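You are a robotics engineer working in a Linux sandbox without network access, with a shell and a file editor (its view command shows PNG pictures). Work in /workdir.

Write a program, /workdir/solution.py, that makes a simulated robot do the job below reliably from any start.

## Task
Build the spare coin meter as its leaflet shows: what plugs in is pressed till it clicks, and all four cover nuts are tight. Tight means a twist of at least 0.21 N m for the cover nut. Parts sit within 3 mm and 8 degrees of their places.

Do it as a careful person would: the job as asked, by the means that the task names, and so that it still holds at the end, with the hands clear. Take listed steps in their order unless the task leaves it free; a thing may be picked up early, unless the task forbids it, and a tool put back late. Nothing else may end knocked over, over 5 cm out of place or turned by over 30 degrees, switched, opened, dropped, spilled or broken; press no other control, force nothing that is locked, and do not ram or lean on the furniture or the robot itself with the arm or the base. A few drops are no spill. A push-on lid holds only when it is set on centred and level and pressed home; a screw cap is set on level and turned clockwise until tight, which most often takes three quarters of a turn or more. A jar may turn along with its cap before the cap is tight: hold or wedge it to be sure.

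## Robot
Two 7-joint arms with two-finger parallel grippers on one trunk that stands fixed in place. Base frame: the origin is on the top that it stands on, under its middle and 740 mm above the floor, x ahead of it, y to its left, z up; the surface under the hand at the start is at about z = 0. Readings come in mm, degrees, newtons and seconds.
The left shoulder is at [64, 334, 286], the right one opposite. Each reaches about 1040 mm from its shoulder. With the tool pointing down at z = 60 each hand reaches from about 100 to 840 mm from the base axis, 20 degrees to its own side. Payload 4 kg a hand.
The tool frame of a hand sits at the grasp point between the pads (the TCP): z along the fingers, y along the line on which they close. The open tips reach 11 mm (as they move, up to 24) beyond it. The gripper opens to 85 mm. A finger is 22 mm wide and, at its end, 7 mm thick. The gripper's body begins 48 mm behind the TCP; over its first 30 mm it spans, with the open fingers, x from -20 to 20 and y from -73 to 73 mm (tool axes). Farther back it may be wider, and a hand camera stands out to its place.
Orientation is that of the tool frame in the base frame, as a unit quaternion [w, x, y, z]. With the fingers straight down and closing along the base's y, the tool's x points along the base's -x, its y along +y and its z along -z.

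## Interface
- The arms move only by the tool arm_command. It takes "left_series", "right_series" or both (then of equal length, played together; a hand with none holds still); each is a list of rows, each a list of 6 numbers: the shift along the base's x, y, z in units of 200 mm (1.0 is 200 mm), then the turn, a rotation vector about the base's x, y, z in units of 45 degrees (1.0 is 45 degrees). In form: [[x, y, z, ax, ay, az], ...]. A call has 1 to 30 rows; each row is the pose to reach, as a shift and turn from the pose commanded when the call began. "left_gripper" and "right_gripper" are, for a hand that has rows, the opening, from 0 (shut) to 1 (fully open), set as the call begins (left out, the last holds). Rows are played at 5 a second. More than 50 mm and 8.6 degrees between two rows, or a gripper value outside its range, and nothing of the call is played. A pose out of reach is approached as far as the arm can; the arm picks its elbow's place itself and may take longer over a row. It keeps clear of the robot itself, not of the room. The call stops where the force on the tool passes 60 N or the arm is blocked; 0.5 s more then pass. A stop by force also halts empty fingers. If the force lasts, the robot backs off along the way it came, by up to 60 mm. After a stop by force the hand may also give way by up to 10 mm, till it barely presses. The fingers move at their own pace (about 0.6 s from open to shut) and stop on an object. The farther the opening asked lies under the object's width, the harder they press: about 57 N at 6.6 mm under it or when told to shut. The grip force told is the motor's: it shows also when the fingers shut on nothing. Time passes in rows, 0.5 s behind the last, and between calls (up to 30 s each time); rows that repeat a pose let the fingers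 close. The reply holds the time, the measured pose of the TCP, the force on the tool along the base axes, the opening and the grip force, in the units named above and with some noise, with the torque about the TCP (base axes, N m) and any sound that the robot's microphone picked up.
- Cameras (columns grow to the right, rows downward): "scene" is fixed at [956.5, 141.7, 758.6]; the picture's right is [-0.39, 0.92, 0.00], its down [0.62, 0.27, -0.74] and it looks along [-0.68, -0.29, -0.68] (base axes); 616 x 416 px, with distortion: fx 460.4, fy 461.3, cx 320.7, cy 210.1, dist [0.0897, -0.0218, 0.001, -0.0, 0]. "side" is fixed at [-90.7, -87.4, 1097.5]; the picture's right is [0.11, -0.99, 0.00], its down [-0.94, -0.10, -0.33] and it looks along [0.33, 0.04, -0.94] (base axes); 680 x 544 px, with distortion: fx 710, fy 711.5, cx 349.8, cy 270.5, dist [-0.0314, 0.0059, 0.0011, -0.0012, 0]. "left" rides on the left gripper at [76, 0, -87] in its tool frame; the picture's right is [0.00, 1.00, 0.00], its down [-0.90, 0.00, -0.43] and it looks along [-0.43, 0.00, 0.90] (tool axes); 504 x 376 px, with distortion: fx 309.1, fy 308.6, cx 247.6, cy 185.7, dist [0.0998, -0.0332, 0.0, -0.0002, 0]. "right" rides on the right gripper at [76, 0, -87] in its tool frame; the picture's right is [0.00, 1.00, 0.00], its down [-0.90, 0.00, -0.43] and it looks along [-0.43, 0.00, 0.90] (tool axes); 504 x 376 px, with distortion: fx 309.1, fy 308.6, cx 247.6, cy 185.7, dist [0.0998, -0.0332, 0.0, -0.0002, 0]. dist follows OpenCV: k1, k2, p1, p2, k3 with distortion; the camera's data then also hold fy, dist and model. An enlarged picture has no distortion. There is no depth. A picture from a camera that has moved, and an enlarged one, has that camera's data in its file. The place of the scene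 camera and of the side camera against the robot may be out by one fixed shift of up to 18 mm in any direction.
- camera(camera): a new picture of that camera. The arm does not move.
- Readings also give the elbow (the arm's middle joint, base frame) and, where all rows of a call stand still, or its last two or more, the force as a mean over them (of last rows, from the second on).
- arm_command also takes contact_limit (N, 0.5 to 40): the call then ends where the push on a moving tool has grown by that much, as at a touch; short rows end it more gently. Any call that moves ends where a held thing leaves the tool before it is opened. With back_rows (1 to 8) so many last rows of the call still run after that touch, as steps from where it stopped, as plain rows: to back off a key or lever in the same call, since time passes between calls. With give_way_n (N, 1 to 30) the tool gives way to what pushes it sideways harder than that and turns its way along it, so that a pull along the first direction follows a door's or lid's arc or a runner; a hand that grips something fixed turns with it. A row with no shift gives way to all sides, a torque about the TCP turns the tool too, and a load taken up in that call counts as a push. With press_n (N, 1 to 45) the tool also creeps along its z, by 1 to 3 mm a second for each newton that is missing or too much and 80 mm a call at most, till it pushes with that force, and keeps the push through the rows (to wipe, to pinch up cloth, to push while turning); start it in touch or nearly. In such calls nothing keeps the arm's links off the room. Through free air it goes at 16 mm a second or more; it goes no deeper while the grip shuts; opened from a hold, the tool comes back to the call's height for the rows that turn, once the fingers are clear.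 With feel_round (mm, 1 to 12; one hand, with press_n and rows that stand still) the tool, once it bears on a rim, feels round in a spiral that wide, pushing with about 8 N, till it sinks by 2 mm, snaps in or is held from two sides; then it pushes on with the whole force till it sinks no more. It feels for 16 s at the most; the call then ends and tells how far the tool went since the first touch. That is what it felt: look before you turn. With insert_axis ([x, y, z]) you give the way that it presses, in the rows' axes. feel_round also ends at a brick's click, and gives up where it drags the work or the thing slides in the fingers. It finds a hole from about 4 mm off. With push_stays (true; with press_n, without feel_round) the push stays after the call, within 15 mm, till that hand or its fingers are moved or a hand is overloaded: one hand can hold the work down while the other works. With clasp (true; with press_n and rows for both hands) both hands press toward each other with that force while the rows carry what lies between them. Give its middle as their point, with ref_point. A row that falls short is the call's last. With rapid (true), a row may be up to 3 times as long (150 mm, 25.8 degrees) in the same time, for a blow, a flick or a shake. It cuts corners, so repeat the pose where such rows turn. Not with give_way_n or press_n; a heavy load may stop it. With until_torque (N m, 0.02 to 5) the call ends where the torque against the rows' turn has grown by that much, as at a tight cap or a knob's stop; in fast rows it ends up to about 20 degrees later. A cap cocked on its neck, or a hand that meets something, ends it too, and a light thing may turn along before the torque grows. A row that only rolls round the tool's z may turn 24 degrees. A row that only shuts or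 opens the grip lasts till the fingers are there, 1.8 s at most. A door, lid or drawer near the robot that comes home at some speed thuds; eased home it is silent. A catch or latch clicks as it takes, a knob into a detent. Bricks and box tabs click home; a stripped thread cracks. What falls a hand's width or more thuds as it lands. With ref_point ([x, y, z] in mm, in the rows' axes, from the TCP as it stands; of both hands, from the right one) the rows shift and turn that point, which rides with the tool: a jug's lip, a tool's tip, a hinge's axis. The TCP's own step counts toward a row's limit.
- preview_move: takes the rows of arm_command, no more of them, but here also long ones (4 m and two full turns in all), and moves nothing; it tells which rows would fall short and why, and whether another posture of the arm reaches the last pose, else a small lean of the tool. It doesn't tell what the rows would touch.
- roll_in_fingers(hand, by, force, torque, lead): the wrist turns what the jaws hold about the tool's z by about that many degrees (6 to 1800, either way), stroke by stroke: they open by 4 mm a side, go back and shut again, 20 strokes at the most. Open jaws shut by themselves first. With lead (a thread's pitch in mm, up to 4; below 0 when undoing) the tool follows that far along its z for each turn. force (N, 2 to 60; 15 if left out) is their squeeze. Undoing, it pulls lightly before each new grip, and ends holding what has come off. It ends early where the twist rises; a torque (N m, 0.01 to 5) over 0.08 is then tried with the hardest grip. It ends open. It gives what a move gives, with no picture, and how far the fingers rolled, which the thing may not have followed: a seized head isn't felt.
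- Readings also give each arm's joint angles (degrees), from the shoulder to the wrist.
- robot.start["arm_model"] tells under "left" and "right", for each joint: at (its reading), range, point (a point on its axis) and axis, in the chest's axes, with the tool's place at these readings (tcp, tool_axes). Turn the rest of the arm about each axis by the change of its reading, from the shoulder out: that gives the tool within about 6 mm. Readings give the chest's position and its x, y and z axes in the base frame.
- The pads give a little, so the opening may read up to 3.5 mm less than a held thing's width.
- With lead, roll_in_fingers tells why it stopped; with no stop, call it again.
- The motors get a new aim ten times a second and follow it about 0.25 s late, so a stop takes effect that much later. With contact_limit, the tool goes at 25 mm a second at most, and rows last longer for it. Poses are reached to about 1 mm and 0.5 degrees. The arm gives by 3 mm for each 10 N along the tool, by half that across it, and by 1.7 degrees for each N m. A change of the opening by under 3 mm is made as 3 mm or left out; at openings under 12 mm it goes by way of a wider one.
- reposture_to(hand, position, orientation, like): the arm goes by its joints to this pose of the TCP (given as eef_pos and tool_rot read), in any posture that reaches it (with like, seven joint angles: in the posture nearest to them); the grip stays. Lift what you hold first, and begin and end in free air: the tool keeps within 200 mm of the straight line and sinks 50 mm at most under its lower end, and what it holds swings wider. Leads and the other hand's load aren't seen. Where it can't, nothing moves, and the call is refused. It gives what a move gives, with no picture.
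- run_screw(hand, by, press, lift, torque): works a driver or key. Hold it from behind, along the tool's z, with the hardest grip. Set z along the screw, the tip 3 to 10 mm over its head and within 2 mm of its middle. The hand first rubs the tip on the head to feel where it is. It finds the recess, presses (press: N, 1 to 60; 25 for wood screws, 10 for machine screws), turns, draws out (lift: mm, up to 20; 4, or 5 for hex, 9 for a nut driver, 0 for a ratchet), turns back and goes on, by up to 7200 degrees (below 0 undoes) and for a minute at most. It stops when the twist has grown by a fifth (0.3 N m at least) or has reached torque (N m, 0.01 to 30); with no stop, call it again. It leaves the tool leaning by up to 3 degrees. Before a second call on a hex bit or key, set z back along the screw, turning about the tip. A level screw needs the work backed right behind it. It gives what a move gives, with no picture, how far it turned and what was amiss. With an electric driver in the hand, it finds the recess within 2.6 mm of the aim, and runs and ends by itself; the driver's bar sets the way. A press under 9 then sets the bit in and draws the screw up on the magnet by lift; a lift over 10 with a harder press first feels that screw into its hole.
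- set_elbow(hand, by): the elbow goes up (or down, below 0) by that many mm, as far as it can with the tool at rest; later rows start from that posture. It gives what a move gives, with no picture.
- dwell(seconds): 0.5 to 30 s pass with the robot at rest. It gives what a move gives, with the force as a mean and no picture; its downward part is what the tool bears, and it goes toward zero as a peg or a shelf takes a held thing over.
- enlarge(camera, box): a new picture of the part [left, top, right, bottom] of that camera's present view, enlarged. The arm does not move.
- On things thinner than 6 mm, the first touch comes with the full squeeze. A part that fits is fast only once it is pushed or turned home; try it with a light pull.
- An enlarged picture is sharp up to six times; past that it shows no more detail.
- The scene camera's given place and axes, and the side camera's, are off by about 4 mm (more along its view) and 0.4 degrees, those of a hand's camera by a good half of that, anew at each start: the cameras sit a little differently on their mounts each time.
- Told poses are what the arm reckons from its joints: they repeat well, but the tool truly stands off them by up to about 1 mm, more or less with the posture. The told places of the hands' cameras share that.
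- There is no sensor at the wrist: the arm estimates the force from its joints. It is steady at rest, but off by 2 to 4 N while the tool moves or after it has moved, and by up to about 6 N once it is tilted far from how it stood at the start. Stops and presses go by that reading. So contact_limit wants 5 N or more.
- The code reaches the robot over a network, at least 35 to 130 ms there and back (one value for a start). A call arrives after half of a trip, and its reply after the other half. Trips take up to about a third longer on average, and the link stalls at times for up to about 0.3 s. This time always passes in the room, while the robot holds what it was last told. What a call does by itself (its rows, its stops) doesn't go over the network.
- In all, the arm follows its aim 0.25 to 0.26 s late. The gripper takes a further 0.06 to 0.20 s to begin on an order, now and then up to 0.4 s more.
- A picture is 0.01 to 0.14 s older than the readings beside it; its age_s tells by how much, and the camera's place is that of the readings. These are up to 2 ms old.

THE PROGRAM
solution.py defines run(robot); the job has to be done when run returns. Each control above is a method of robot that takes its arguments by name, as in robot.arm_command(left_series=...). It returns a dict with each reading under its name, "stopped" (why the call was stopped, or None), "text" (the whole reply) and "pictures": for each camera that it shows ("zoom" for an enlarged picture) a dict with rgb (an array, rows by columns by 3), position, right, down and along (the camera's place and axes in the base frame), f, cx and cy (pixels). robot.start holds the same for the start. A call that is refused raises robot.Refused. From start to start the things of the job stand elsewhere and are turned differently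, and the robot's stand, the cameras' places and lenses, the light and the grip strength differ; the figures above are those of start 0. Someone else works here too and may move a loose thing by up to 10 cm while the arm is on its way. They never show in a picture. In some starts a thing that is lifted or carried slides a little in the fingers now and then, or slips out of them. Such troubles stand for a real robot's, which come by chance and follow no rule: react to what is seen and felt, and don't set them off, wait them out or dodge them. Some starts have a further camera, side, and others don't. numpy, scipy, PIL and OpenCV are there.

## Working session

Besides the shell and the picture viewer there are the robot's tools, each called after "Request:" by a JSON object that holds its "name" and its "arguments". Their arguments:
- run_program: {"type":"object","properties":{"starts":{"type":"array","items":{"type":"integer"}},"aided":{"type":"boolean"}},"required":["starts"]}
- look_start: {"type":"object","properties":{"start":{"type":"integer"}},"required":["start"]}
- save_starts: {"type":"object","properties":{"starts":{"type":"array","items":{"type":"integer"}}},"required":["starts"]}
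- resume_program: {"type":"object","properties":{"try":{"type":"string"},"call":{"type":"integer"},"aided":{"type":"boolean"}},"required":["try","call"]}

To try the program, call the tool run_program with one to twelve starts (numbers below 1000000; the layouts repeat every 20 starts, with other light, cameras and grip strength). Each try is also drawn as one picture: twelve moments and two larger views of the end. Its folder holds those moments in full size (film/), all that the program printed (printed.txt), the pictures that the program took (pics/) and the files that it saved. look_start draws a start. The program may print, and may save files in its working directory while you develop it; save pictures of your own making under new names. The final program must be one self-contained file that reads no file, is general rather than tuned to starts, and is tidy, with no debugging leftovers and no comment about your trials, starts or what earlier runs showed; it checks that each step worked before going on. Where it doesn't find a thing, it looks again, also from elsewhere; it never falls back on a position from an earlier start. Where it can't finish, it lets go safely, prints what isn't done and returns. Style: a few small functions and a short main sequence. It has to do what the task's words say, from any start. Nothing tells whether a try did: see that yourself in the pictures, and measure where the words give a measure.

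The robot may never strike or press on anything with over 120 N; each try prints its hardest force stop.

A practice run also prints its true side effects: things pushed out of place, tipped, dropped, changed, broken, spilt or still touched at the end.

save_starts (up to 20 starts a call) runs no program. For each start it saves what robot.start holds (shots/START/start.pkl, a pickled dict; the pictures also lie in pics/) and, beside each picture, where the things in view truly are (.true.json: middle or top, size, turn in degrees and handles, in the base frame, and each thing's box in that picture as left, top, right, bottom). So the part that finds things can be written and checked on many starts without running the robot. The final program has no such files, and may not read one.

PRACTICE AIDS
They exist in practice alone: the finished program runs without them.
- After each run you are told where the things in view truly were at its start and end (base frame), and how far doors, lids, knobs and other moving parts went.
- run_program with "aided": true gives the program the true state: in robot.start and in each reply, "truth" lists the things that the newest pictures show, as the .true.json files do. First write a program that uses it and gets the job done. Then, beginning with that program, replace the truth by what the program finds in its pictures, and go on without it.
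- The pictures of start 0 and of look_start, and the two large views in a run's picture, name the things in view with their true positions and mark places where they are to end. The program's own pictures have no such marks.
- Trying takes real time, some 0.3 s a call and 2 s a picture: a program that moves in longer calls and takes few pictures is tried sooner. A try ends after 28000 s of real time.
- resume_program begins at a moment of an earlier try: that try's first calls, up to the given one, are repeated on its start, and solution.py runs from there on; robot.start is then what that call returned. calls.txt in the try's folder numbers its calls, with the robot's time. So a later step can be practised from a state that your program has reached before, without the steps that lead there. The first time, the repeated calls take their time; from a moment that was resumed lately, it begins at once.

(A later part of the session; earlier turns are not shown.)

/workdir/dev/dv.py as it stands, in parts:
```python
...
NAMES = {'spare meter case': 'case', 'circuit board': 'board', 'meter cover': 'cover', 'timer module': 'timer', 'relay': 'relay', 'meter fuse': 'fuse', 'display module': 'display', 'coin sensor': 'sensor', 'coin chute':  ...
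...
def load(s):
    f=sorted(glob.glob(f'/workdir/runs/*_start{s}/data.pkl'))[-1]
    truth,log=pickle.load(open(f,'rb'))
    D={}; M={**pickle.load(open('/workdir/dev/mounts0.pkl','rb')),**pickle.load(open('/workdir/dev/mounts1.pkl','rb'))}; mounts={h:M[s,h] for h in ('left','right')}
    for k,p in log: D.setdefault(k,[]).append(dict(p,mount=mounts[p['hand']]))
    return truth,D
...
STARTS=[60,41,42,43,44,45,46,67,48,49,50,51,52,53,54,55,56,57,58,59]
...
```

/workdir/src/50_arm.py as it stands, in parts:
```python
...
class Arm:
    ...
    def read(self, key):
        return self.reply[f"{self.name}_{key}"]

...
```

```bash
cd /workdir && for f in dv k10 k8 k16 k20 e_d2 e_lib; do echo "### $f"; cat dev/$f.py; done; cat dev/par.sh
```

```text
### dv
import sys,glob,pickle,time
for f in sorted(glob.glob('/workdir/src/*.py')):
    exec(compile(open(f).read(),f,'exec'))
np.set_printoptions(precision=2,suppress=True,linewidth=160)
def draw(view,shape,T,others=None,sc=1,col=(255,0,255),im=None):
    if im is None: im=cv2.resize((255*(view.rgb[:,:,::-1]/255.)**0.7).astype('u1'),None,fx=sc,fy=sc,interpolation=cv2.INTER_CUBIC)
    e=visible_edges(shape,T,view,others or Shape())
    p,t,_=e.moved(T).outline(view.eye)
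    for u in view.project(p)[0]:
        u=(u+.5)*sc-.5
        cv2.circle(im,(int(round(u[0]*8)),int(round(u[1]*8))),8,col,-1,cv2.LINE_AA,3)
    return im
def grid(ims,nc):
    ims=list(ims); ims+=[ims[0]*0]*(-len(ims)%nc)
    return np.vstack([np.hstack(ims[i:i+nc]) for i in range(0,len(ims),nc)])
def rect(view,T,z,xr,yr,s,g=10):
    U,V=np.meshgrid(np.arange(xr[0],xr[1],1/s),np.arange(yr[1],yr[0],-1/s))
    px=view.project(carry(T,np.stack([U,V,U*0+z],-1)))[0].astype('f4')
    im=cv2.remap(view.rgb,px,None,cv2.INTER_CUBIC)
    im=(255*(im/255.)**0.7).astype('u1')[:,:,::-1].copy()
    ov=im.copy()
    for u in range(int(np.ceil(xr[0]/g)*g),int(xr[1]),g): cv2.line(ov,(int((u-xr[0])*s),0),(int((u-xr[0])*s),5000),(0,255,255),1)
    for v in range(int(np.ceil(yr[0]/g)*g),int(yr[1]),g): cv2.line(ov,(0,int((yr[1]-v)*s)),(5000,int((yr[1]-v)*s)),(0,255,255),1)
    im=cv2.addWeighted(im,.75,ov,.25,0)
    for u in range(int(np.ceil(xr[0]/g/2)*g*2),int(xr[1]),2*g): cv2.putText(im,str(u),(int((u-xr[0])*s),12),0,.4,(0,0,255))
    for v in range(int(np.ceil(yr[0]/g/2)*g*2),int(yr[1]),2*g): cv2.putText(im,str(v),(0,int((yr[1]-v)*s)),0,.4,(0,0,255))
    return im
def fixed(p):
    K=np.array([[p['f'],0,p['cx']],[0,p['fy'],p['cy']],[0,0,1]]); K2=K.copy(); K2[1,1]=p['f']
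    q=dict(p); q['rgb']=cv2.undistort(p['rgb'],K,p['dist'],None,K2)
    return View(q,np.eye(4),Shape())
NAMES = {'spare meter case': 'case', 'circuit board': 'board', 'meter cover': 'cover', 'timer module': 'timer', 'relay': 'relay', 'meter fuse': 'fuse', 'display module': 'display', 'coin sensor': 'sensor', 'coin chute': 'chute', 'token box': 'token box', 'cover nut': 'nut', 'coin mouthpiece': 'mouthpiece', 'start button cap': 'cap'}
def mkview(p):
    if 'rgb' not in p: p=dict(p,rgb=cv2.imdecode(p['png'],1))
    v=View(p,p['mount'],hand_shape(round(p['width']),False).moved(p['tool'])); v.hand=p['hand']; v.tool=p['tool']
    return v
def load(s):
    f=sorted(glob.glob(f'/workdir/runs/*_start{s}/data.pkl'))[-1]
    truth,log=pickle.load(open(f,'rb'))
    D={}; M={**pickle.load(open('/workdir/dev/mounts0.pkl','rb')),**pickle.load(open('/workdir/dev/mounts1.pkl','rb'))}; mounts={h:M[s,h] for h in ('left','right')}
    for k,p in log: D.setdefault(k,[]).append(dict(p,mount=mounts[p['hand']]))
    return truth,D
def bgr(v,g=0.7): return (255*(v.rgb[:,:,::-1]/255.)**g).astype('u1')
STARTS=[60,41,42,43,44,45,46,67,48,49,50,51,52,53,54,55,56,57,58,59]
ROUND=('fuse','nut','cap')
@functools.cache
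def tumbles(kind):
    if kind in ROUND: ups=[(np.sin(a),0,np.cos(a)) for a in np.radians(np.arange(0,181,15))]
    else: ups=[Z,X,Y,*(u for u in sphere(110) if u[0]>0)]
    out=[]
    for u in ups+[-Z]*(kind not in ROUND):
        R=swing(np.array(u)+1e-6,Z); flat=abs(u[2])>.999
        out+=[turn(Z,a)@R for a in range(0,(1 if kind in ROUND else 180) if flat else 360,12)]
    return out
def tilt(T): return angle(T[:3,2],Z)
def locate(kind,P,views,others=Shape(),span=(9,9,9),shape=None):
    sh=shape or SHAPES[kind]
    c=search(sh,tumbles(kind),np.array(P,float),span,views)
    r=[fit(sh,T,views,others,reaches=(2.5,1.5,.8)) for T in c]
    return sorted(r,key=lambda f:-(f[1]-.25)*f[2])
### k10
exec(open('/workdir/dev/dv.py').read())
STRIPS = wire((11,44.35,-24.9),(11,44.35,9.2),(11,49.5,9.2),(11,49.5,-24.9),(11,44.35,-24.9),step=.7)
STRIPS = Shape(edges=STRIPS.edges[:len(STRIPS.edges)//2],kinds=STRIPS.kinds[:len(STRIPS.edges)//2])
M={}
for s in STARTS[int(sys.argv[1])::2]:
    t,D=load(s); line=str(s)
    for h in ('left','right'):
        V=[mkview(p) for p in D['finger'] if p['hand']==h]; old=[p['mount'] for p in D['finger'] if p['hand']==h][0]
        for v in V: v.pose=CAMERA.copy(); v.blind=Shape()
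        t0=time.time()
        T=capture(STRIPS,np.eye(4),V,span=(9,7,11),cell=.6)
        T,share,n=fit(STRIPS,T,V,reaches=(.8,.5,.3),stiffness=np.diag([1e6]*3+[0]*3))
        m=inverse(CAMERA)@inverse(T)@CAMERA; M[s,h]=m
        line+=f' | {m[:3,3]} {share:.2f} d={np.linalg.norm((m-old)[:3,3]):.1f} {time.time()-t0:.1f}s'
    print(line)
pickle.dump(M,open(f'/workdir/dev/mounts{sys.argv[1]}.pkl','wb'))
### k8
exec(open('/workdir/dev/dv.py').read())
FLAT = np.diag([1e5, 1e5, 0, 0, 0, 300])
BIG={'case':(0,49,range(0,360,3)),'cover':(21,3,range(0,360,3)),'board':(17,5,range(0,360,4)),'token box':(9,40,range(0,180,5))}
def best_views(V,shape,T,count):
    points=carry(T,shape.edges[::10,0])
    return sorted(V,key=lambda v:-v.sees(points,Shape()).mean()+angle(v.eye-T[:3,3],Z)/300)[:count]
def find_big(V,kind,others):
    z0,level,yaws=BIG[kind]; sh=SHAPES[kind]
    plan=from_above(V,z0+level)[0]
    y,dy={'left mat':(300,250),'right mat':(-200,250)}.get(kind,(40,500))
    c=search(sh,[turn(Z,a) for a in yaws],np.array([330,y,z0+sh.middle[2]]),(240,dy,0),[plan],cell=3,count=3)
    out=[]
    for T in c:
        W=best_views(V,sh,T,4)
        st=FLAT if z0==0 else np.zeros((6,6))
        T=capture(sh,T,W,others,span=(7,7,7*(z0>0)),cell=1.7)
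        out.append(fit(sh,T,W,others,reaches=(4,3,2,1.2),stiffness=st))
    return sorted(out,key=lambda f:-f[1])
if __name__=='__main__':
  res={}
  for s in STARTS[int(sys.argv[1])::2]:
    t,D=load(s); V=[mkview(p) for p in D['survey']]; others=ROBOT; t0=time.time(); line=f'{s}'
    tr={NAMES[x['name']]:x for x in t}; res[s]={}
    for kind in BIG:
        r=find_big(V,kind,others); T,share,n=r[0]; others=others+SHAPES[kind].moved(T); res[s][kind]=T
        if 'mat' in kind: line+=f' | {T[:2,3].round()} {heading(T[:3,0]):.1f} {share:.2f}/{r[-1][1]:.2f}'
        else:
            e=np.linalg.norm(carry(T,SHAPES[kind].middle)-tr[kind]['centre']); dy=wrap(heading(T[:3,0])-tr[kind]['yaw'])
            if kind=='token box': dy=wrap(2*dy)/2
            line+=f' | {e:.1f} {dy:.0f} {tilt(T):.0f} {share:.2f}/{r[1][1]:.2f}'
    BENCH={'left mat':shift(0,260),'right mat':shift(0,-270),'leaflet':shift(168,0)}
    sh=union(SHAPES[k].moved(T) for k,T in BENCH.items() if 'mat' in k)
    B=search(sh,[turn(Z,a) for a in range(-10,11,1)],np.array([330,40,sh.middle[2]]),(150,250,0),[from_above(V,9)[0]],cell=4,count=1)[0]
    for kind,T in BENCH.items():
        sh=SHAPES[kind]; T=B@T; W=best_views(V,sh,T,5)
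        T=capture(sh,T,W,others,span=(20,20,0),cell=2); T,share,n=fit(sh,T,W,others,reaches=(4,3,2),stiffness=FLAT); res[s][kind]=T
        line+=f' | {T[:3,3].round()} {heading(T[:3,0]):.1f} {share:.2f}'
    print(line[:3],line[line.index('['):],round(time.time()-t0),flush=True)
  pickle.dump(res,open(f'/workdir/dev/big{sys.argv[1]}.pkl','wb'))
### k16
exec(open('/workdir/dev/dv.py').read())
PL={**pickle.load(open('/workdir/dev/plan0.pkl','rb')),**pickle.load(open('/workdir/dev/plan1.pkl','rb'))}
big={**pickle.load(open('/workdir/dev/big0.pkl','rb')),**pickle.load(open('/workdir/dev/big1.pkl','rb'))}
LOOKS={'blue':('timer',),'warm':('relay','sensor','nut'),'red':('cap',),'white':('fuse',),'black':('display',),'metal':('chute','mouthpiece')}
def blur(a,s): return cv2.GaussianBlur(a.astype(np.float32),(0,0),s/1.5)
def clues(rgb,shown,ground):
    logs=np.log(rgb+np.float32(10))
    red,green,blue=(logs-np.median(logs[shown&(ground==0)],0)).transpose(2,0,1)
    light,redness,warmth=(red+green+blue)/3,red-green,(red+green)/2-blue
    plain=(np.abs(warmth)<.25)&(redness>-.25)
    flat=cv2.morphologyEx(np.where(shown,ground,99),cv2.MORPH_GRADIENT,disc(4))<10
    grain=blur(np.abs(blur(light,1)-blur(light,3))*flat*plain,3)
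    return {'blue':warmth<-.4,'warm':(warmth>.6)&(redness>-.1)&(redness<.7),'red':(redness>.8)&(light>-.9),
            'white':plain*(light>.35),'black':(light<-.7)*(redness>-.06)*(grain<.08),
            'metal':np.clip(grain/.07-.3,0,1)}
def peaks(score,n):
    out=[]; score=score.copy()
    for _ in range(n):
        k=np.unravel_index(score.argmax(),score.shape); out.append((score[k],PLAN[k])); score[np.linalg.norm(PLAN-PLAN[k],axis=2)<24]=-1
    return out
ims=[]
for s in STARTS:
    rgb,shown,g,t=PL[s]; C=clues(rgb,shown,g); line=f'{s}'
    rel=carry(inverse(big[s]['leaflet']),PLAN)
    free=shown*(rel[...,0]<140)*(np.abs(rel[...,1])<560)*np.where(g>19,.4,1)
    for c,kinds in LOOKS.items():
        tr=[x for x in t if NAMES[x['name']] in kinds]
        m=C[c]*free
        size={'white':6,'metal':11}.get(c,8)
        score=blur(m,size)-blur(m,3*size)
        if c in('metal','black') and s in (52,56): ims.append(np.hstack([(m*255).astype('u1')[300:820,80:470]]))
        good=[];bad=[];left=list(tr)
        for sc,p in peaks(score,len(tr)+6):
            d=[np.linalg.norm(p[:2]-x['centre'][:2]) for x in left]
            if d and min(d)<20: good.append((sc,min(d),len(bad))); left.pop(np.argmin(d))
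            else: bad.append(sc)
        line+=(f' | {c} {min(q[0] for q in good):.2f}/{bad[0]:.2f} d{max(q[1] for q in good):.0f} f{good[-1][2]}' if good else '')+''.join(' MISS '+x['name'] for x in left)
        for x in tr:
            yaw=turn(Z,-x['yaw']); free=free*(np.linalg.norm(PLAN[...,:2]-x['centre'][:2],axis=2)>x['size'][0]*.55+5)
    print(line)
cv2.imwrite('/workdir/dev/m.png',grid(ims,4))
ims=[]
for s,P in ((41,(39,411)),(52,(-11,281)),(60,(-4,250)),(43,(297,-25)),(67,(178,-221)),(57,(230,-440)),(52,(460,-380)),(44,(297,-225))):
    rgb,shown,g,t=PL[s]; C=clues(rgb,shown,g)
    r,c=int((690-P[1])/1.5),int((P[0]+90)/1.5); c=max(c,40)
    m=np.dstack([C['black'],C['metal'],C['warm']])*255
    ims+=[cv2.resize(np.vstack([rgb[r-40:r+40,c-40:c+40,::-1],m[r-40:r+40,c-40:c+40].astype('u1')]),None,fx=3,fy=3)]
cv2.imwrite('/workdir/dev/m.png',grid(ims,4))
### k20
exec(open('/workdir/dev/dv.py').read())
big={**pickle.load(open('/workdir/dev/big0.pkl','rb')),**pickle.load(open('/workdir/dev/big1.pkl','rb'))}
def merit(f): return (f[1]-.25)*f[2]
def locate(kind,foot,V,known):
    sh=SHAPES[kind]
    def refine(T): return fit(sh,capture(sh,T,V,known,span=(4,4,4),cell=1),V,known,reaches=(2,1.2,.8))
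    r=[refine(T) for T in search(sh,tumbles(kind),foot,(16,16,8),V,cell=2,count=6)]
    T=max(r,key=merit)[0]
    r+=[refine(T@shift(*sh.middle)@turn(X,a)@shift(*-sh.middle)) for a in (90,180,270)]
    return sorted(r,key=merit)[::-1]
rng=np.random.default_rng(int(sys.argv[2])); out=[]
for s in STARTS[int(sys.argv[1])::2]:
    t,D=load(s); known=union(SHAPES[k].moved(T) for k,T in big[s].items())+ROBOT
    for x in t:
        k=(NAMES[x['name']],*x['centre'])
        if k[0] not in sys.argv[3:] or len(D.get(k,[]))<2: continue
        V=[mkview(p) for p in D[k]]; P=np.array([*k[1:3],4.5])+np.append(rng.uniform(-10,10,2),0)
        t0=time.time(); r=locate(k[0],P,V,known); T=r[0][0]; e=carry(T,SHAPES[k[0]].middle)-k[1:]
        other=[f for f in r if angle(f[0][:3,2],T[:3,2])>30]
        out.append((round(r[0][1],2),round(merit(other[0])/merit(r[0]),2) if other else 0))
        if abs(tilt(T)-x['tilt'])>6 or np.linalg.norm(e)>5: print('BAD',s,k,len(V),e,round(tilt(T)),x['tilt'],[(round(float(f[1]),2),round(tilt(f[0]))) for f in r[:4]])
print(np.percentile(out,[0,10,50,90,100],axis=0).T,time.time()-t0)
### e_d2
def note(arm, key, v):
    ok, png = cv2.imencode('.png', v.rgb)
    LOG.append((key, dict(png=png, f=v.f, cx=v.centre[0], cy=v.centre[1], right=v.told[:3,0], down=v.told[:3,1], along=v.told[:3,2], position=v.told[:3,3], tool=arm.tool, width=arm.read('width'), hand=arm.name, mount=arm.mount)))
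def snap(arm, key, *a):
    v = arm.picture(*a); note(arm, key, v); return v
def run(robot):
    t0 = time.time()
    L, R = Arm(robot, 'left'), Arm(robot, 'right')
    seen = {}
    def learn(reply):
        for t in reply['truth']:
            if t['name'] in NAMES and not any(k[0] == NAMES[t['name']] and np.linalg.norm(np.subtract(k[1:], t['centre'])) < 5 for k in seen): seen[(NAMES[t['name']], *t['centre'])] = t
    learn(robot.start)
    high = Relief(block(3000, 3000, 0, 230), 0)
    try:
        for arm in (L, R):
            arm.play(straight(arm.tool, shift(z=max(1, 330 - arm.tool[2, 3])) @ arm.tool))
        L.travel(L.pose(65, 300, 340), high)
        for arm in (R, L):
            for k, (bearing, radius, lean) in enumerate(((65, 250, -3), (25, 280, 3), (5, 420, 22), (-25, 430, 22), (-50, 400, 15), (-35, 250, -3), (-85, 250, -3))):
                T = turn(Z, bearing * arm.side) @ shift(radius, 0, 430) @ turn(Y, -lean) @ DOWN @ shift(-76, 0, 86)
                arm.travel(shift(*arm.shoulder[:2]) @ T, high); arm.play([shift(*arm.shoulder[:2]) @ T])
                if k == 2: fingers(arm)
                snap(arm, 'survey')
                for box in ((0, 0, 262, 196), (242, 0, 504, 196), (0, 180, 262, 376), (242, 180, 504, 376)):
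                    r = robot.enlarge(camera=arm.name, box=list(box)); learn(r)
                    note(arm, 'tile', View(r['pictures']['zoom'], arm.mount, Shape()))
            if arm is R: R.travel(R.pose(-65, 300, 340), high)
        c = [k for k in seen if k[0] == 'cover'][0]
        room = Relief(SHAPES['bench'].moved(shift(c[1], c[2] - 260)) + block(3000, 3000, 0, 65), 15)
        for arm in (L, R):
            for k in sorted(seen, key=lambda k: heading(np.subtract(k[1:], arm.shoulder)) * arm.side):
                if (k[0] in ('nut', 'cover', 'case')) != (arm is L): continue
                P = np.array(k[1:]); size = dict(case=300, cover=300, board=190).get(k[0], 150 if k[0] == 'token box' else 100)
                for T in arm.viewpoints(P, size, room):
                    try:
                        arm.travel(T, room); arm.play([T]); snap(arm, k, P, size)
                    except Trouble as e: print(k, e, arm.posture(T).round())
            arm.travel(arm.pose(65 * arm.side, 300, 340), room)
    finally:
        pickle.dump((list(seen.values()), LOG), open('data.pkl', 'wb'))
    if len(seen) != 16: print(len(seen))
### e_lib
import pickle, time
np.set_printoptions(precision=2, suppress=True, linewidth=200)
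NAMES = {'spare meter case': 'case', 'circuit board': 'board', 'meter cover': 'cover', 'timer module': 'timer', 'relay': 'relay', 'meter fuse': 'fuse', 'display module': 'display', 'coin sensor': 'sensor', 'coin chute': 'chute', 'token box': 'token box', 'cover nut': 'nut', 'coin mouthpiece': 'mouthpiece', 'start button cap': 'cap'}
FLAT = np.array([[0, 0, 1, 11], [1, 0, 0, 0], [0, 1, 0, 0], [0, 0, 0, 1.]])
STRIPS = union(loft((5.15, 34.1, 0), x=s * 46.92, y=-7.85, step=1) for s in (-1, 1)).moved(FLAT)
LOG = []
def say(arm, what):
    r = arm.reply
    print(what, '|', r['time_s'], arm.tool[:3, 3], 'F', arm.read('contact_force'), 'M', arm.read('moment'), 'w', arm.read('width'), arm.read('grasp_force'), [l[:330] for l in r['text'].split('\n') if not l.startswith(('left_', 'right_', 'chest', 'time_s'))])
def snap(arm, key, *a):
    v = arm.picture(*a)
    LOG.append((key, dict(rgb=v.rgb, f=v.f, cx=v.centre[0], cy=v.centre[1], right=v.told[:3,0], down=v.told[:3,1], along=v.told[:3,2], position=v.told[:3,3], tool=arm.tool, width=arm.read('width'), hand=arm.name, mount=arm.mount)))
    return v
def go(arm, T):
    s = arm.play(arm.route(T) + [T])
    d, g = mismatch(arm.tool, T)
    if s or d > 3 or g > 1.5: print('short', arm.name, s, round(d), round(g), arm.posture(T).round(), arm.read('joint angles'))
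def fingers(arm):
    views = [snap(arm, 'finger', carry(arm.tool, np.array([0, side * 46, -5.])), 55) for side in (-1, 1)]
    for v in views: v.pose, v.blind = CAMERA.copy(), Shape()
    best = max((fit(STRIPS, shift(*(CAMERA[:3, :3] @ d)), views, reaches=(1.5, 1, .5, .3), stiffness=np.diag([1e6] * 3 + [0] * 3)) for d in itertools.product((-2, 0, 2), (-2, 0, 2), (-8, -4, 0, 4, 8))), key=lambda f: f[1])
    arm.mount = inverse(CAMERA) @ inverse(best[0]) @ CAMERA
    if best[1] < .8: print('mount', arm.name, arm.mount[:3, 3], best[1])
def truth(robot):
    out = {}
    for t in robot.start['truth']:
        n = NAMES.get(t['name'])
        if n: out.setdefault(n, []).append(shift(*t['centre']) @ turn(Z, t['yaw']) @ shift(z=-t['size'][2] / 2))
    return out
def look(arm, name, T, size, dist, others=Shape(), sides=((-90, 25), (0, 20), (90, 25))):
    P = carry(T, SHAPES[name].edges[:, 0].mean(0)); views = []
    for az, off in sides:
        go(arm, arm.viewpoint(P, az, off, dist))
        views.append(snap(arm, name, P, size))
    F, share, n = fit(SHAPES[name], T, views, others, reaches=(2, 1.5, 1, .7))
    print(name, F[:3, 3], rotation_vector(F), 'moved', (F - T)[:3, 3], round(share, 2), n)
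    for v in views:
        G, s2, _ = fit(SHAPES[name], F, [v], others, reaches=(1, .7))
        print('     single', (G - F)[:3, 3], rotation_vector(G @ inverse(F)), round(s2, 2))
    return F
def exact(arm, T, tries=4):
    for _ in range(tries):
        arm.play(straight(arm.tool, T) + [T])
        print('     err', (arm.tool - T)[:3, 3], rotation_vector(arm.tool @ inverse(T)))
        d, g = mismatch(arm.tool, T)
        if d < .5 and g < .2: break
#!/bin/bash
export OMP_NUM_THREADS=1 OPENBLAS_NUM_THREADS=1
f=$1; shift
python3 $f 0 "$@" > /tmp/a.txt 2>&1 & python3 $f 1 "$@" > /tmp/b.txt 2>&1; wait; cat /tmp/a.txt /tmp/b.txt
```

```bash
cd /workdir && cat dev/e_m2.py dev/e_m3.py | head -200; ls runs | head -50; cat dev/tab.py; python3 dev/tab.py | head -60
```

```text
def top(arm, T, ways, x, y, tipz, w):
    return min((shift(x, y, tipz + tip_depth(w)) @ turn(Z, a) @ DOWN for a in ways), key=lambda G: max(abs(arm.posture(t @ G)[5]) for t in T))
def pick(arm, name, T, G, w, size):
    go(arm, shift(z=90) @ T @ G)
    arm.play(straight(arm.tool, shift(z=25) @ T @ G) + [shift(z=25) @ T @ G], w + 16)
    arm.play(straight(arm.tool, T @ G, 5), contact_limit=15); say(arm, 'down')
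    arm.play([arm.tool], 0); say(arm, 'shut')
    arm.play(straight(arm.tool, shift(z=110) @ arm.tool, 15)); say(arm, 'lift')
    v = snap(arm, 'held' + name, carry(arm.tool @ inverse(G), SHAPES[name].edges[:, 0].mean(0)), size)
    tool = v.told @ inverse(CAMERA)
    F, share, n = fit(SHAPES[name], tool @ inverse(G), [v], reaches=(2, 1.5, 1, .7, .5), stiffness=np.diag([20, 20, 20, 3, 3, 3.]))
    H = inverse(F) @ tool
    print('held', name, (inverse(G) @ H)[:3, 3], rotation_vector(inverse(G) @ H), round(share, 2), n)
    return H, shift(*(arm.tool - tool)[:3, 3])
def put(arm, name, seat, H, off, w, gap, **how):
    P = off @ seat @ H
    go(arm, shift(z=90) @ P)
    exact(arm, shift(z=gap) @ P, 2)
    snap(arm, 'over' + name)
    arm.play([arm.tool] * 12, **how); say(arm, 'press'); print('     off', (arm.tool - P)[:3, 3])
    snap(arm, 'in' + name)
def leave(arm, w):
    arm.play([arm.tool], w + 10); say(arm, 'open')
    arm.play(straight(arm.tool, shift(z=90) @ arm.tool, 15))
def run(robot):
    L, R = Arm(robot, 'left'), Arm(robot, 'right')
    W = truth(robot); tilt = {NAMES[t['name']]: t['tilt'] for t in robot.start['truth']}
    one = tilt['sensor'] == 0
    near = ((-80, 30), (80, 30))
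    try:
        go(L, L.pose(60, 330, 300))
        go(R, R.pose(20, 330, 280))
        fingers(R)
        board = look(R, 'board', W['board'][0], 170, 260, sides=near)
        case = look(R, 'case', W['case'][0], 290, 300)
        seat = case @ shift(0, 52, 14)
        G = top(R, (board, seat), (90, -90), 0, -14, 6, 30)
        H, off = pick(R, 'board', board, G, 30, 400)
        put(R, 'board', seat, H, off, 30, 12, press_n=20); leave(R, 30)
        board = look(R, 'board', seat, 170, 260, SHAPES['case'].moved(case), sides=near)
        print('board in case', (inverse(case) @ board)[:3, 3])
        for name, seat, ways, w, tipz, gap, force in (
                ('timer', board @ shift(48, -16, 2.6), (0, 180), 22, 14, 10, 45), ('relay', board @ shift(-48, -16, 2.6), (90, -90), 24, 14, 10, 25),
                ('fuse', board @ shift(-48, 28, 2.6), (0, 90, 180, -90), 18, 12, 10, 35), ('sensor', case @ shift(22, -28, 5.7), (0, 180), 16, 14, 12, 35),
                ('chute', case @ shift(-50, -28, 5), (0, 180), 24, 20, 15, 20), ('token box', case @ shift(0, -78, 5), (90, -90), 6, 22, 13, 20)):
            if tilt[name]: continue
            R.play([R.tool], 85)
            T = look(R, name, W[name][0], 150 if name == 'token box' else 80, 240, sides=near)
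            G = top(R, (T, seat), ways, 0, 0, tipz, w)
            H, off = pick(R, name, T, G, w, 130 if name == 'token box' else 60)
            put(R, name, seat, H, off, w, gap, press_n=force, **({} if one else dict(feel_round=3)))
            leave(R, w)
        R.play([R.tool], 85)
        look(R, 'case', case, 290, 300)
        go(R, R.pose(-50, 330, 300))
        go(L, L.pose(0, 330, 280)); fingers(L)
        cover = look(L, 'cover', W['cover'][0], 290, 330)
        case = look(L, 'case', case, 290, 300, SHAPES['board'].moved(board))
        seat = case @ shift(z=49)
        G = top(L, (cover, seat), (0, 180), 0, 4, 6, 13)
        H, off = pick(L, 'cover', cover, G, 13, 400)
        put(L, 'cover', seat, H, off, 13, 22, press_n=15); leave(L, 13)
        L.play([L.tool], 85)
        cover = look(L, 'cover', seat, 290, 330)
        print('cover in case', (inverse(case) @ cover)[:3, 3])
        T = max(W['nut'], key=lambda T: T[0, 3])
        T = look(L, 'nut', T, 70, 240, sides=near)
        seat = case @ shift(87, -97, 52)
        T = at(turn(Z, L.posture(T @ DOWN)[0]), T[:3, 3]); seat = at(turn(Z, L.posture(seat @ DOWN)[0]), seat[:3, 3])
        G = top(L, (T, seat), (0,), 0, 0, 3, 27)
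        H, off = pick(L, 'nut', T, G, 27, 60)
        put(L, 'nut', seat, H, off, 27, 18, press_n=8, **({} if one else dict(feel_round=3)))
        for k in range(3):
            L.reply = robot.roll_in_fingers(hand='left', by=1800, torque=0.3, lead=1.0); say(L, 'roll')
            print('     off', (L.tool - off @ seat @ H)[:3, 3], L.read('joint angles'))
            snap(L, 'rolled', seat[:3, 3], 70)
    finally:
        pickle.dump(LOG, open('log.pkl', 'wb'))
def top(arm, T, ways, x, y, tipz, w):
    return min((shift(x, y, tipz + tip_depth(w)) @ turn(Z, a) @ DOWN for a in ways), key=lambda G: max(abs(arm.posture(t @ G)[5]) for t in T))
def pick(arm, name, T, G, w, size):
    go(arm, shift(z=90) @ T @ G)
    arm.play(straight(arm.tool, shift(z=25) @ T @ G) + [shift(z=25) @ T @ G], w + 16)
    arm.play(straight(arm.tool, T @ G, 5), contact_limit=15); say(arm, 'down')
    arm.play([arm.tool], 0); say(arm, 'shut')
    arm.play(straight(arm.tool, shift(z=110) @ arm.tool, 15)); say(arm, 'lift')
    v = snap(arm, 'held' + name, carry(arm.tool @ inverse(G), SHAPES[name].edges[:, 0].mean(0)), size)
    tool = v.told @ inverse(CAMERA)
    F, share, n = fit(SHAPES[name], tool @ inverse(G), [v], reaches=(2, 1.5, 1, .7, .5), stiffness=np.diag([20, 20, 20, 3, 3, 3.]))
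    H = inverse(F) @ tool
    print('held', name, (inverse(G) @ H)[:3, 3], rotation_vector(inverse(G) @ H), round(share, 2), n)
    return H, shift(*(arm.tool - tool)[:3, 3])
def put(arm, name, seat, H, off, w, gap, **how):
    P = off @ seat @ H
    go(arm, shift(z=90) @ P)
    exact(arm, shift(z=gap) @ P, 2)
    snap(arm, 'over' + name)
    arm.play([arm.tool] * 12, **how); say(arm, 'press'); print('     off', (arm.tool - P)[:3, 3])
    snap(arm, 'in' + name)
def leave(arm, w):
    arm.play([arm.tool], w + 10); say(arm, 'open')
    arm.play(straight(arm.tool, shift(z=90) @ arm.tool, 15))
def run(robot):
    L, R = Arm(robot, 'left'), Arm(robot, 'right')
    W = truth(robot); tilt = {NAMES[t['name']]: t['tilt'] for t in robot.start['truth']}
    one = tilt['sensor'] == 0
    near = ((-80, 30), (80, 30))
    try:
        go(L, L.pose(60, 330, 300))
        go(R, R.pose(20, 330, 280))
        fingers(R)
        board = look(R, 'board', W['board'][0], 170, 260, sides=near)
        case = look(R, 'case', W['case'][0], 290, 300)
        seat = case @ shift(0, 52, 14.7)
        G = top(R, (board, seat), (90, -90), 0, -14, 6, 30)
        H, off = pick(R, 'board', board, G, 30, 400)
        put(R, 'board', seat, H, off, 30, 12, press_n=20); leave(R, 30)
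        board = look(R, 'board', seat, 170, 260, SHAPES['case'].moved(case), sides=near)
        for name, seat, ways, w, tipz, gap, force in (
                ('relay', board @ shift(-48, -16, 2.6), (90, -90), 24, 14, 10, 45),
                ('chute', case @ shift(-50, -28, 6), (0, 180), 24, 20, 15, 20)):
            if tilt[name]: continue
            R.play([R.tool], 85)
            T = look(R, name, W[name][0], 80, 240, sides=near)
            G = top(R, (T, seat), ways, 0, 0, tipz, w)
            H, off = pick(R, name, T, G, w, 60)
            put(R, name, seat, H, off, w, gap, press_n=force)
            leave(R, w)
        R.play([R.tool], 85)
        go(R, R.pose(-50, 330, 300))
        go(L, L.pose(0, 330, 280)); fingers(L)
        cover = look(L, 'cover', W['cover'][0], 290, 330)
        case = look(L, 'case', case, 290, 300, SHAPES['board'].moved(board))
        seat = case @ shift(z=49.5)
        G = top(L, (cover, seat), (0, 180), 0, 4, 6, 13)
        H, off = pick(L, 'cover', cover, G, 13, 400)
        put(L, 'cover', seat, H, off, 13, 22, press_n=15)
        L.play([L.tool] * 10, press_n=25); say(L, 'again'); print('     off', (L.tool - off @ seat @ H)[:3, 3])
        leave(L, 13)
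        L.play([L.tool], 85)
        cover = look(L, 'cover', seat, 290, 330)
        print('cover in case', (inverse(case) @ cover)[:3, 3])
        T = max(W['nut'], key=lambda T: np.linalg.norm(T[:2, 3] - (60, 330)))
        if not one:
            T = look(L, 'nut', T, 70, 240, sides=near)
            seat = cover @ shift(87, -97, 3)
            T = at(turn(Z, L.posture(T @ DOWN)[0]), T[:3, 3]); seat = at(turn(Z, L.posture(seat @ DOWN)[0]), seat[:3, 3])
            G = top(L, (T, seat), (0,), 0, 0, 3, 27)
            H, off = pick(L, 'nut', T, G, 27, 60)
            if L.read('width') > 5:
                put(L, 'nut', seat, H, off, 27, 18, press_n=8)
                for k in range(3):
                    L.reply = robot.roll_in_fingers(hand='left', by=1800, torque=0.3, lead=1.0); say(L, 'roll')
                    print('     off', (L.tool - off @ seat @ H)[:3, 3], L.read('joint angles'))
                    snap(L, 'rolled', seat[:3, 3], 70)
                leave(L, 27)
        for name, seat, ways, w, tipz, gap in (('mouthpiece', cover @ shift(-50, -28, -4), (0, 180), 22, 8.5, 10), ('cap', cover @ shift(50, 82, 3), (0, 180), 24, 3, 17)):
            L.play([L.tool], 85)
            T = look(L, name, W[name][0], 80, 240, sides=((-130, 30), (130, 30)))
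            if name == 'cap': T = at(seat, T[:3, 3])
            G = top(L, (T, seat), ways, 0, 0, tipz, w)
            H, off = pick(L, name, T, G, w, 60)
            put(L, name, seat, H, off, w, gap, press_n=45)
            leave(L, w)
            L.play([L.tool], 85)
            T = look(L, name, seat, 80, 240, sides=near)
            print('seated', (inverse(cover) @ T)[:3, 3])
    finally:
        pickle.dump(LOG, open('log.pkl', 'wb'))
002_start1
003_start1
004_start1
005_start1
006_start1
007_start1
008_start1
009_start2
009_start3
010_start2
010_start3
011_start1
011_start3
012_start1
012_start3
013_start1
013_start23
014_start1
015_start23
016_start40
016_start47
017_start41
017_start42
017_start43
017_start44
017_start45
017_start46
017_start48
017_start49
017_start50
017_start51
018_start52
018_start53
018_start54
018_start55
018_start56
018_start57
018_start58
018_start59
018_start60
018_start67
import json,glob,pickle
for s in range(20):
    th={}
    for f in glob.glob(f'shots/{s}/pics/*.true.json'):
        for t in json.load(open(f))['things']:
            th[(t['name'],tuple(t['centre']))]=t
    st=pickle.load(open(f'shots/{s}/start.pkl','rb'))
    print('== start',s,list(st['pictures']),st['left_eef_pos'],st['right_eef_pos'],st['chest position'], st['chest axes'][0])
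    for k in sorted(th):
        t=th[k]; print('  ',t['name'].ljust(18),t['centre'],t['size'],t['yaw'],t['tilt'],t['foot_top_z'],{a:b for a,b in t.items() if a not in('name','centre','size','yaw','tilt','foot_top_z','box')} or '')
== start 0 ['scene', 'right', 'left', 'side'] [376.5, -16.8, 256.5] [443.8, -557.4, 336.1] [-0.1, -0.0, 285.7] [1.0, 0.0, 0.0]
   circuit board      [411.0, -228.0, 43.0] [150.0, 100.0, 51.0] -90.0 0 [17.0, 68.0] 
   coin chute         [362.0, -335.0, 28.0] [40.0, 24.0, 38.0] 13.0 0 [9.0, 47.0] 
   coin mouthpiece    [155.0, -347.0, 16.0] [48.0, 22.0, 17.0] -36.0 30 [-4.0, 37.0] 
   coin sensor        [376.0, -372.0, 17.0] [28.0, 16.0, 28.0] 1.0 90 [9.0, 25.0] 
   cover nut          [-4.0, 250.0, 7.0] [28.0, 27.0, 14.0] -128.0 0 [0.0, 14.0] 
   cover nut          [72.0, 230.0, 7.0] [28.0, 27.0, 14.0] 3.0 0 [0.0, 14.0] 
   cover nut          [183.0, 216.0, 16.0] [28.0, 27.0, 14.0] -137.0 0 [9.0, 23.0] 
   cover nut          [208.0, 154.0, 16.0] [28.0, 27.0, 14.0] -136.0 0 [9.0, 23.0] 
   display module     [218.0, -399.0, 20.0] [52.0, 22.0, 30.0] -170.0 90 [9.0, 31.0] 
   meter cover        [353.0, 260.0, 32.0] [200.0, 220.0, 22.0] -90.0 0 [21.0, 43.0] 
   meter fuse         [253.0, -129.0, 9.0] [18.0, 18.0, 27.0] 72.0 90 [-3.0, 21.0] 
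   relay              [239.0, -198.0, 21.0] [24.0, 30.0, 30.0] -23.0 90 [9.0, 33.0] 
   spare meter case   [308.0, 1.0, 34.0] [200.0, 220.0, 67.0] -89.0 0 [0.0, 67.0] 
   start button cap   [112.0, -196.0, 8.0] [24.0, 24.0, 15.0] -55.0 0 [0.0, 15.0] 
   timer module       [486.0, -339.0, 14.0] [32.0, 22.0, 30.0] -104.0 58 [-3.0, 31.0] 
   token box          [312.0, -208.0, 29.0] [110.0, 40.0, 40.0] -90.0 0 [9.0, 49.0] 
== start 1 ['scene', 'right', 'left', 'side'] [444.4, 118.3, 262.1] [409.6, -208.5, 357.6] [-0.1, -0.0, 285.9] [1.0, 0.0004, 0.0]
   circuit board      [399.0, -126.0, 43.0] [150.0, 100.0, 51.0] -90.0 0 [17.0, 68.0] 
   coin chute         [417.0, -260.0, 28.0] [40.0, 24.0, 38.0] -94.0 0 [9.0, 47.0] 
   coin mouthpiece    [173.0, -167.0, 18.0] [48.0, 22.0, 17.0] 83.0 0 [9.0, 26.0] 
   coin sensor        [300.0, -212.0, 23.0] [28.0, 16.0, 28.0] -90.0 0 [9.0, 38.0] 
   cover nut          [39.0, 411.0, 7.0] [28.0, 27.0, 14.0] 64.0 0 [0.0, 14.0] 
   cover nut          [193.0, 270.0, 16.0] [28.0, 27.0, 14.0] -90.0 0 [9.0, 23.0] 
   cover nut          [208.0, 384.0, 16.0] [28.0, 27.0, 14.0] -103.0 0 [9.0, 23.0] 
   cover nut          [212.0, 320.0, 16.0] [28.0, 27.0, 14.0] 177.0 0 [9.0, 23.0] 
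   display module     [161.0, -277.0, 20.0] [52.0, 22.0, 30.0] -136.0 90 [9.0, 31.0] 
   meter cover        [353.0, 360.0, 32.0] [200.0, 220.0, 22.0] -90.0 0 [21.0, 43.0] 
   meter fuse         [345.0, -262.0, 18.0] [18.0, 18.0, 27.0] -46.0 90 [9.0, 27.0] 
   relay              [235.0, -73.0, 24.0] [24.0, 30.0, 30.0] -90.0 0 [9.0, 39.0] 
   spare meter case   [315.0, 107.0, 34.0] [200.0, 220.0, 67.0] -92.0 0 [0.0, 67.0] 
   start button cap   [115.0, -110.0, 8.0] [24.0, 24.0, 15.0] 69.0 0 [0.0, 15.0] 
   timer module       [235.0, -143.0, 24.0] [32.0, 22.0, 30.0] -90.0 0 [9.0, 39.0] 
   token box          [300.0, -106.0, 29.0] [110.0, 40.0, 40.0] -90.0 0 [9.0, 49.0] 
== start 2 ['scene', 'right', 'left', 'side'] [452.1, 82.9, 280.2] [493.5, -228.9, 314.4] [0.1, 0.1, 285.8] [1.0, 0.0004, 0.0]
   circuit board      [461.0, -178.0, 43.0] [150.0, 100.0, 51.0] -90.0 0 [17.0, 68.0] 
   coin chute         [530.0, -290.0, 25.0] [40.0, 24.0, 38.0] 42.0 22 [-1.0, 52.0] 
   coin mouthpiece    [263.0, -258.0, 18.0] [48.0, 22.0, 17.0] 151.0 0 [9.0, 26.0] 
   coin sensor        [285.0, -146.0, 17.0] [28.0, 16.0, 28.0] -90.0 90 [9.0, 25.0] 
   cover nut          [117.0, 426.0, 7.0] [28.0, 27.0, 14.0] -140.0 0 [0.0, 14.0] 
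   cover nut          [214.0, 285.0, 16.0] [28.0, 27.0, 14.0] 90.0 0 [9.0, 23.0] 
   cover nut          [294.0, 463.0, 7.0] [28.0, 27.0, 14.0] 35.0 0 [0.0, 14.0] 
   cover nut          [301.0, 180.0, 9.0] [28.0, 27.0, 14.0] 170.0 18 [-3.0, 21.0] 
   display module     [191.0, -334.0, 16.0] [52.0, 22.0, 30.0] -126.0 90 [0.0, 32.0] 
   meter cover        [403.0, 310.0, 32.0] [200.0, 220.0, 22.0] -90.0 0 [21.0, 43.0] 
   meter fuse         [480.0, -73.0, 9.0] [18.0, 18.0, 27.0] -83.0 90 [0.0, 18.0] 
   relay              [290.0, -205.0, 21.0] [24.0, 30.0, 30.0] 78.0 90 [9.0, 33.0] 
   spare meter case   [335.0, 50.0, 34.0] [200.0, 220.0, 67.0] -90.0 0 [0.0, 67.0] 
   start button cap   [153.0, -138.0, 8.0] [24.0, 24.0, 15.0] 33.0 0 [0.0, 15.0] 
   timer module       [279.0, -64.0, 15.0] [32.0, 22.0, 30.0] -177.0 180 [0.0, 30.0] 
   token box          [362.0, -158.0, 29.0] [110.0, 40.0, 40.0] -90.0 0 [9.0, 49.0] 
== start 3 ['scene', 'right', 'left', 'side'] [540.8, 260.9, 250.5] [435.9, -144.6, 300.4] [0.1, 0.1, 285.7] [1.0, 0.0004, 0.0]
   circuit board      [461.0, -78.0, 43.0] [150.0, 100.0, 51.0] -90.0 0 [17.0, 68.0] 
   coin chute         [553.0, -205.0, 12.0] [40.0, 24.0, 38.0] -53.0 90 [0.0, 24.0] 
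   coin mouthpiece    [214.0, -228.0, 18.0] [48.0, 22.0, 17.0] 99.0 0 [9.0, 26.0] 
   coin sensor        [468.0, -192.0, 17.0] [28.0, 16.0, 28.0] 24.0 90 [9.0, 25.0] 
   cover nut          [110.0, 402.0, 7.0] [28.0, 27.0, 14.0] 14.0 0 [0.0, 14.0] 
   cover nut          [201.0, 331.0, 11.0] [28.0, 27.0, 14.0] 39.0 39 [-7.0, 28.0] 
   cover nut          [232.0, 390.0, 16.0] [28.0, 27.0, 14.0] -172.0 0 [9.0, 23.0] 
   cover nut          [285.0, 558.0, 7.0] [28.0, 27.0, 14.0] 123.0 0 [0.0, 14.0] Traceback (most recent call last):
  File "/workdir/dev/tab.py", line 10, in <module>
    t=th[k]; print('  ',t['name'].ljust(18),t['centre'],t['size'],t['yaw'],t['tilt'],t['foot_top_z'],{a:b for a,b in t.items() if a not in('name','centre','size','yaw','tilt','foot_top_z','box')} or '')
             ~~~~~^^^^^^^^^^^^^^^^^^^^^^^^^^^^^^^^^^^^^^^^^^^^^^^^^^^^^^^^^^^^^^^^^^^^^^^^^^^^^^^^^^^^^^^^^^^^^^^^^^^^^^^^^^^^^^^^^^^^^^^^^^^^^^^^^^^^^^^^^^^^^^^^^^^^^^^^^^^^^^^^^^^^^^^^^^^^^^^^^^^^^^^^
BrokenPipeError: [Errno 32] Broken pipe
```

View /workdir/start0/pics/000_scene.png

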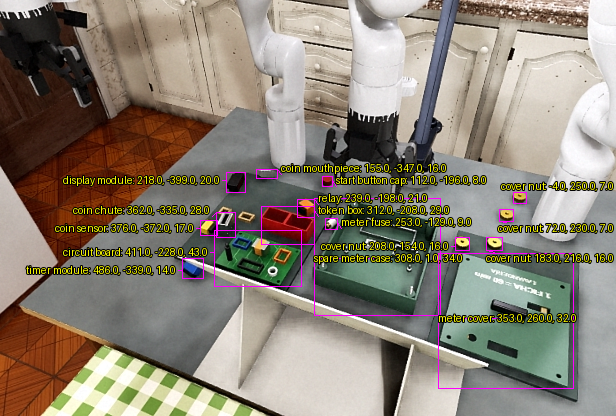

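```bash
cd /workdir && cat > dev/tab2.py <<'E'
exec(open('/workdir/dev/dv.py').read())
for s in STARTS:
    t,_=pickle.load(open(sorted(glob.glob(f'/workdir/runs/*_start{s}/data.pkl'))[-1],'rb'))
    print(s%20,' '.join(f"{NAMES[x['name']][:3]}{x['centre'][0]:.0f},{x['centre'][1]:.0f}"+(f"/{x['tilt']}" if x['tilt'] else '') for x in sorted(t,key=lambda x:NAMES[x['name']])))
print(t[0])
E
python3 dev/tab2.py; ls runs/018_start55 runs/018_start55/* | head -30; grep -h -m3 "roll" runs/013_start1/printed.txt | cut -c1-900
```

```text
0 boa411,-228 cap112,-196 cas308,1 chu362,-335 cov353,260 dis218,-399/90 fus253,-129/90 mou155,-347/30 nut-4,250 nut72,230 nut183,216 nut208,154 rel239,-198/90 sen376,-372/90 tim486,-339/58 tok312,-208
1 boa399,-126 cap115,-110 cas315,107 chu417,-260 cov353,360 dis161,-277/90 fus345,-262/90 mou173,-167 nut208,384 nut39,411 nut212,320 nut193,270 rel235,-73 sen300,-212 tim235,-143 tok300,-106
2 boa461,-178 cap153,-138 cas335,50 chu530,-291/22 cov403,310 dis191,-334/90 fus480,-73/90 mou263,-258 nut294,463 nut117,426 nut214,285 nut301,180/18 rel290,-206/90 sen285,-146/90 tim279,-64/180 tok362,-158
3 boa461,-78 cap182,-136 cas382,146 chu553,-205/90 cov403,410 dis299,-155/90 fus365,-220 mou214,-228 nut110,402 nut285,558 nut232,390 nut201,331/39 rel297,-25 sen468,-192/90 tim297,-95 tok362,-58
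4 boa461,-278 cap169,-234 cas324,-66 chu435,-415 cov403,210 dis285,-352/90 fus479,-159/90 mou231,-321 nut197,303/15 nut114,187 nut212,168 nut390,75 rel297,-225 sen485,-383/90 tim297,-295 tok362,-258
5 boa461,-178 cap224,-202 cas277,53 chu493,-301 cov403,310 dis278,-334/90 fus440,-293/90 mou196,-296/42 nut245,366 nut168,382 nut258,292 nut198,238/16 rel450,-72/90 sen236,-106/90 tim498,-57/90 tok362,-158
6 boa461,-78 cap163,-108 cas334,162 chu461,-212 cov401,419 dis308,-152/90 fus394,25/90 mou237,-239 nut228,451 nut70,428 nut241,386 nut202,319/44 rel283,-8/90 sen392,-176/90 tim201,-4/87 tok362,-58
7 boa452,-204/10 cap169,-298 cas256,-42 chu291,-208 cov403,210 dis238,-326/90 fus517,-394/90 mou195,-411/17 nut82,172 nut149,208 nut243,180 nut218,110 rel178,-221/180 sen337,-394/90 tim297,-295 tok362,-258
8 boa461,-78 cap171,-131 cas320,134 chu461,-212 cov403,410 dis274,-229/90 fus403,-207/90 mou195,-239/42 nut91,437 nut158,503 nut489,268 nut215,336 rel310,-14/90 sen343,-199/90 tim297,-95 tok362,-58
9 boa461,-278 cap168,-291 cas346,-52 chu437,-413 cov403,210 dis297,-390 fus193,-192/90 mou191,-430/42 nut113,191 nut204,315/52 nut243,180 nut214,115 rel261,-214/90 sen490,-407/90 tim297,-295 tok362,-258
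10 boa461,-78 cap211,-35 cas335,150 chu501,-215 cov403,410 dis303,-159/90 fus453,-218/90 mou222,-210 nut155,430 nut200,518/17 nut214,322 nut289,278/16 rel288,-20/90 sen347,24/106 tim404,-203/90 tok362,-58
11 boa461,-228 cap196,-216 cas342,11 chu461,-362 cov392,269 dis297,-340 fus404,-370/90 mou268,-267 nut203,343 nut52,234 nut234,231 nut196,175/50 rel313,-146/90 sen339,-367/94 tim238,-144/90 tok370,-210
12 boa411,-228 cap190,-210 cas332,0 chu411,-362 cov353,260 dis274,-320/90 fus248,-121/90 mou190,-300 nut-11,281 nut61,251 nut193,230 nut198,133/57 rel359,-359/90 sen450,-363/90 tim216,-148/90 tok312,-208
13 boa404,-202 cap124,-277 cas266,-4 chu411,-362 cov353,260 dis228,-398/90 fus372,-322/90 mou193,-312 nut202,286 nut96,239 nut200,237 nut150,197/17 rel212,-147/90 sen460,-338/90 tim247,-245 tok312,-208
14 boa461,-178 cap155,-162 cas327,62 chu491,-290 cov403,310 dis294,-261/90 fus397,-302/90 mou312,-348 nut171,443 nut283,453 nut215,288 nut495,157 rel267,-83/76 sen362,-264 tim500,-71/90 tok362,-158
15 boa461,-278 cap151,-232 cas317,-54 chu487,-406 cov403,210 dis242,-407/90 fus365,-420 mou212,-336 nut76,186 nut213,251 nut223,168 nut243,120 rel322,-232/90 sen373,-241/90 tim420,-410/90 tok320,-301
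16 boa461,-278 cap166,-264 cas324,-44 chu493,-159 cov403,210 dis241,-433/90 fus280,-210/90 mou203,-363/24 nut221,343/15 nut72,216 nut243,180 nut233,102 rel405,-412/90 sen477,-394/90 tim338,-393/90 tok362,-258
17 boa461,-278 cap170,-272 cas302,-54 chu514,-390 cov403,210 dis229,-436/90 fus365,-420 mou291,-446 nut68,251 nut125,179 nut221,170 nut265,178 rel243,-204/90 sen480,-154/90 tim435,-398/90 tok362,-258
18 boa461,-178 cap186,-253 cas313,62 chu412,-323 cov403,310 dis192,-303/87 fus482,-74/90 mou270,-316 nut263,355 nut195,390 nut257,277 nut220,219 rel193,-103/81 sen317,-75/105 tim508,-297/90 tok299,-180
19 boa461,-78 cap177,-125 cas366,143 chu453,-187 cov384,408 dis329,-214/90 fus339,-141/90 mou195,-196/19 nut107,480 nut282,564 nut224,376 nut205,324 rel316,0/90 sen243,-8/90 tim297,-95 tok362,-58
{'name': 'spare meter case', 'centre': [366.0, 143.0, 34.0], 'size': [200.0, 220.0, 67.0], 'yaw': -84.0, 'tilt': 0, 'foot_top_z': [0.0, 67.0]}
runs/018_start55/calls.txt
runs/018_start55/data.pkl
runs/018_start55/film.png
runs/018_start55/printed.txt
runs/018_start55/solution.py

runs/018_start55:
calls.txt
data.pkl
film
film.png
pics
printed.txt
solution.py

runs/018_start55/film:
00_0s.png
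01_21s.png
02_39s.png
03_55s.png
04_72s.png
05_90s.png
06_103s.png
07_123s.png
08_147s.png
09_178s.png
10_210s.png
11_238s.png

runs/018_start55/pics:
```

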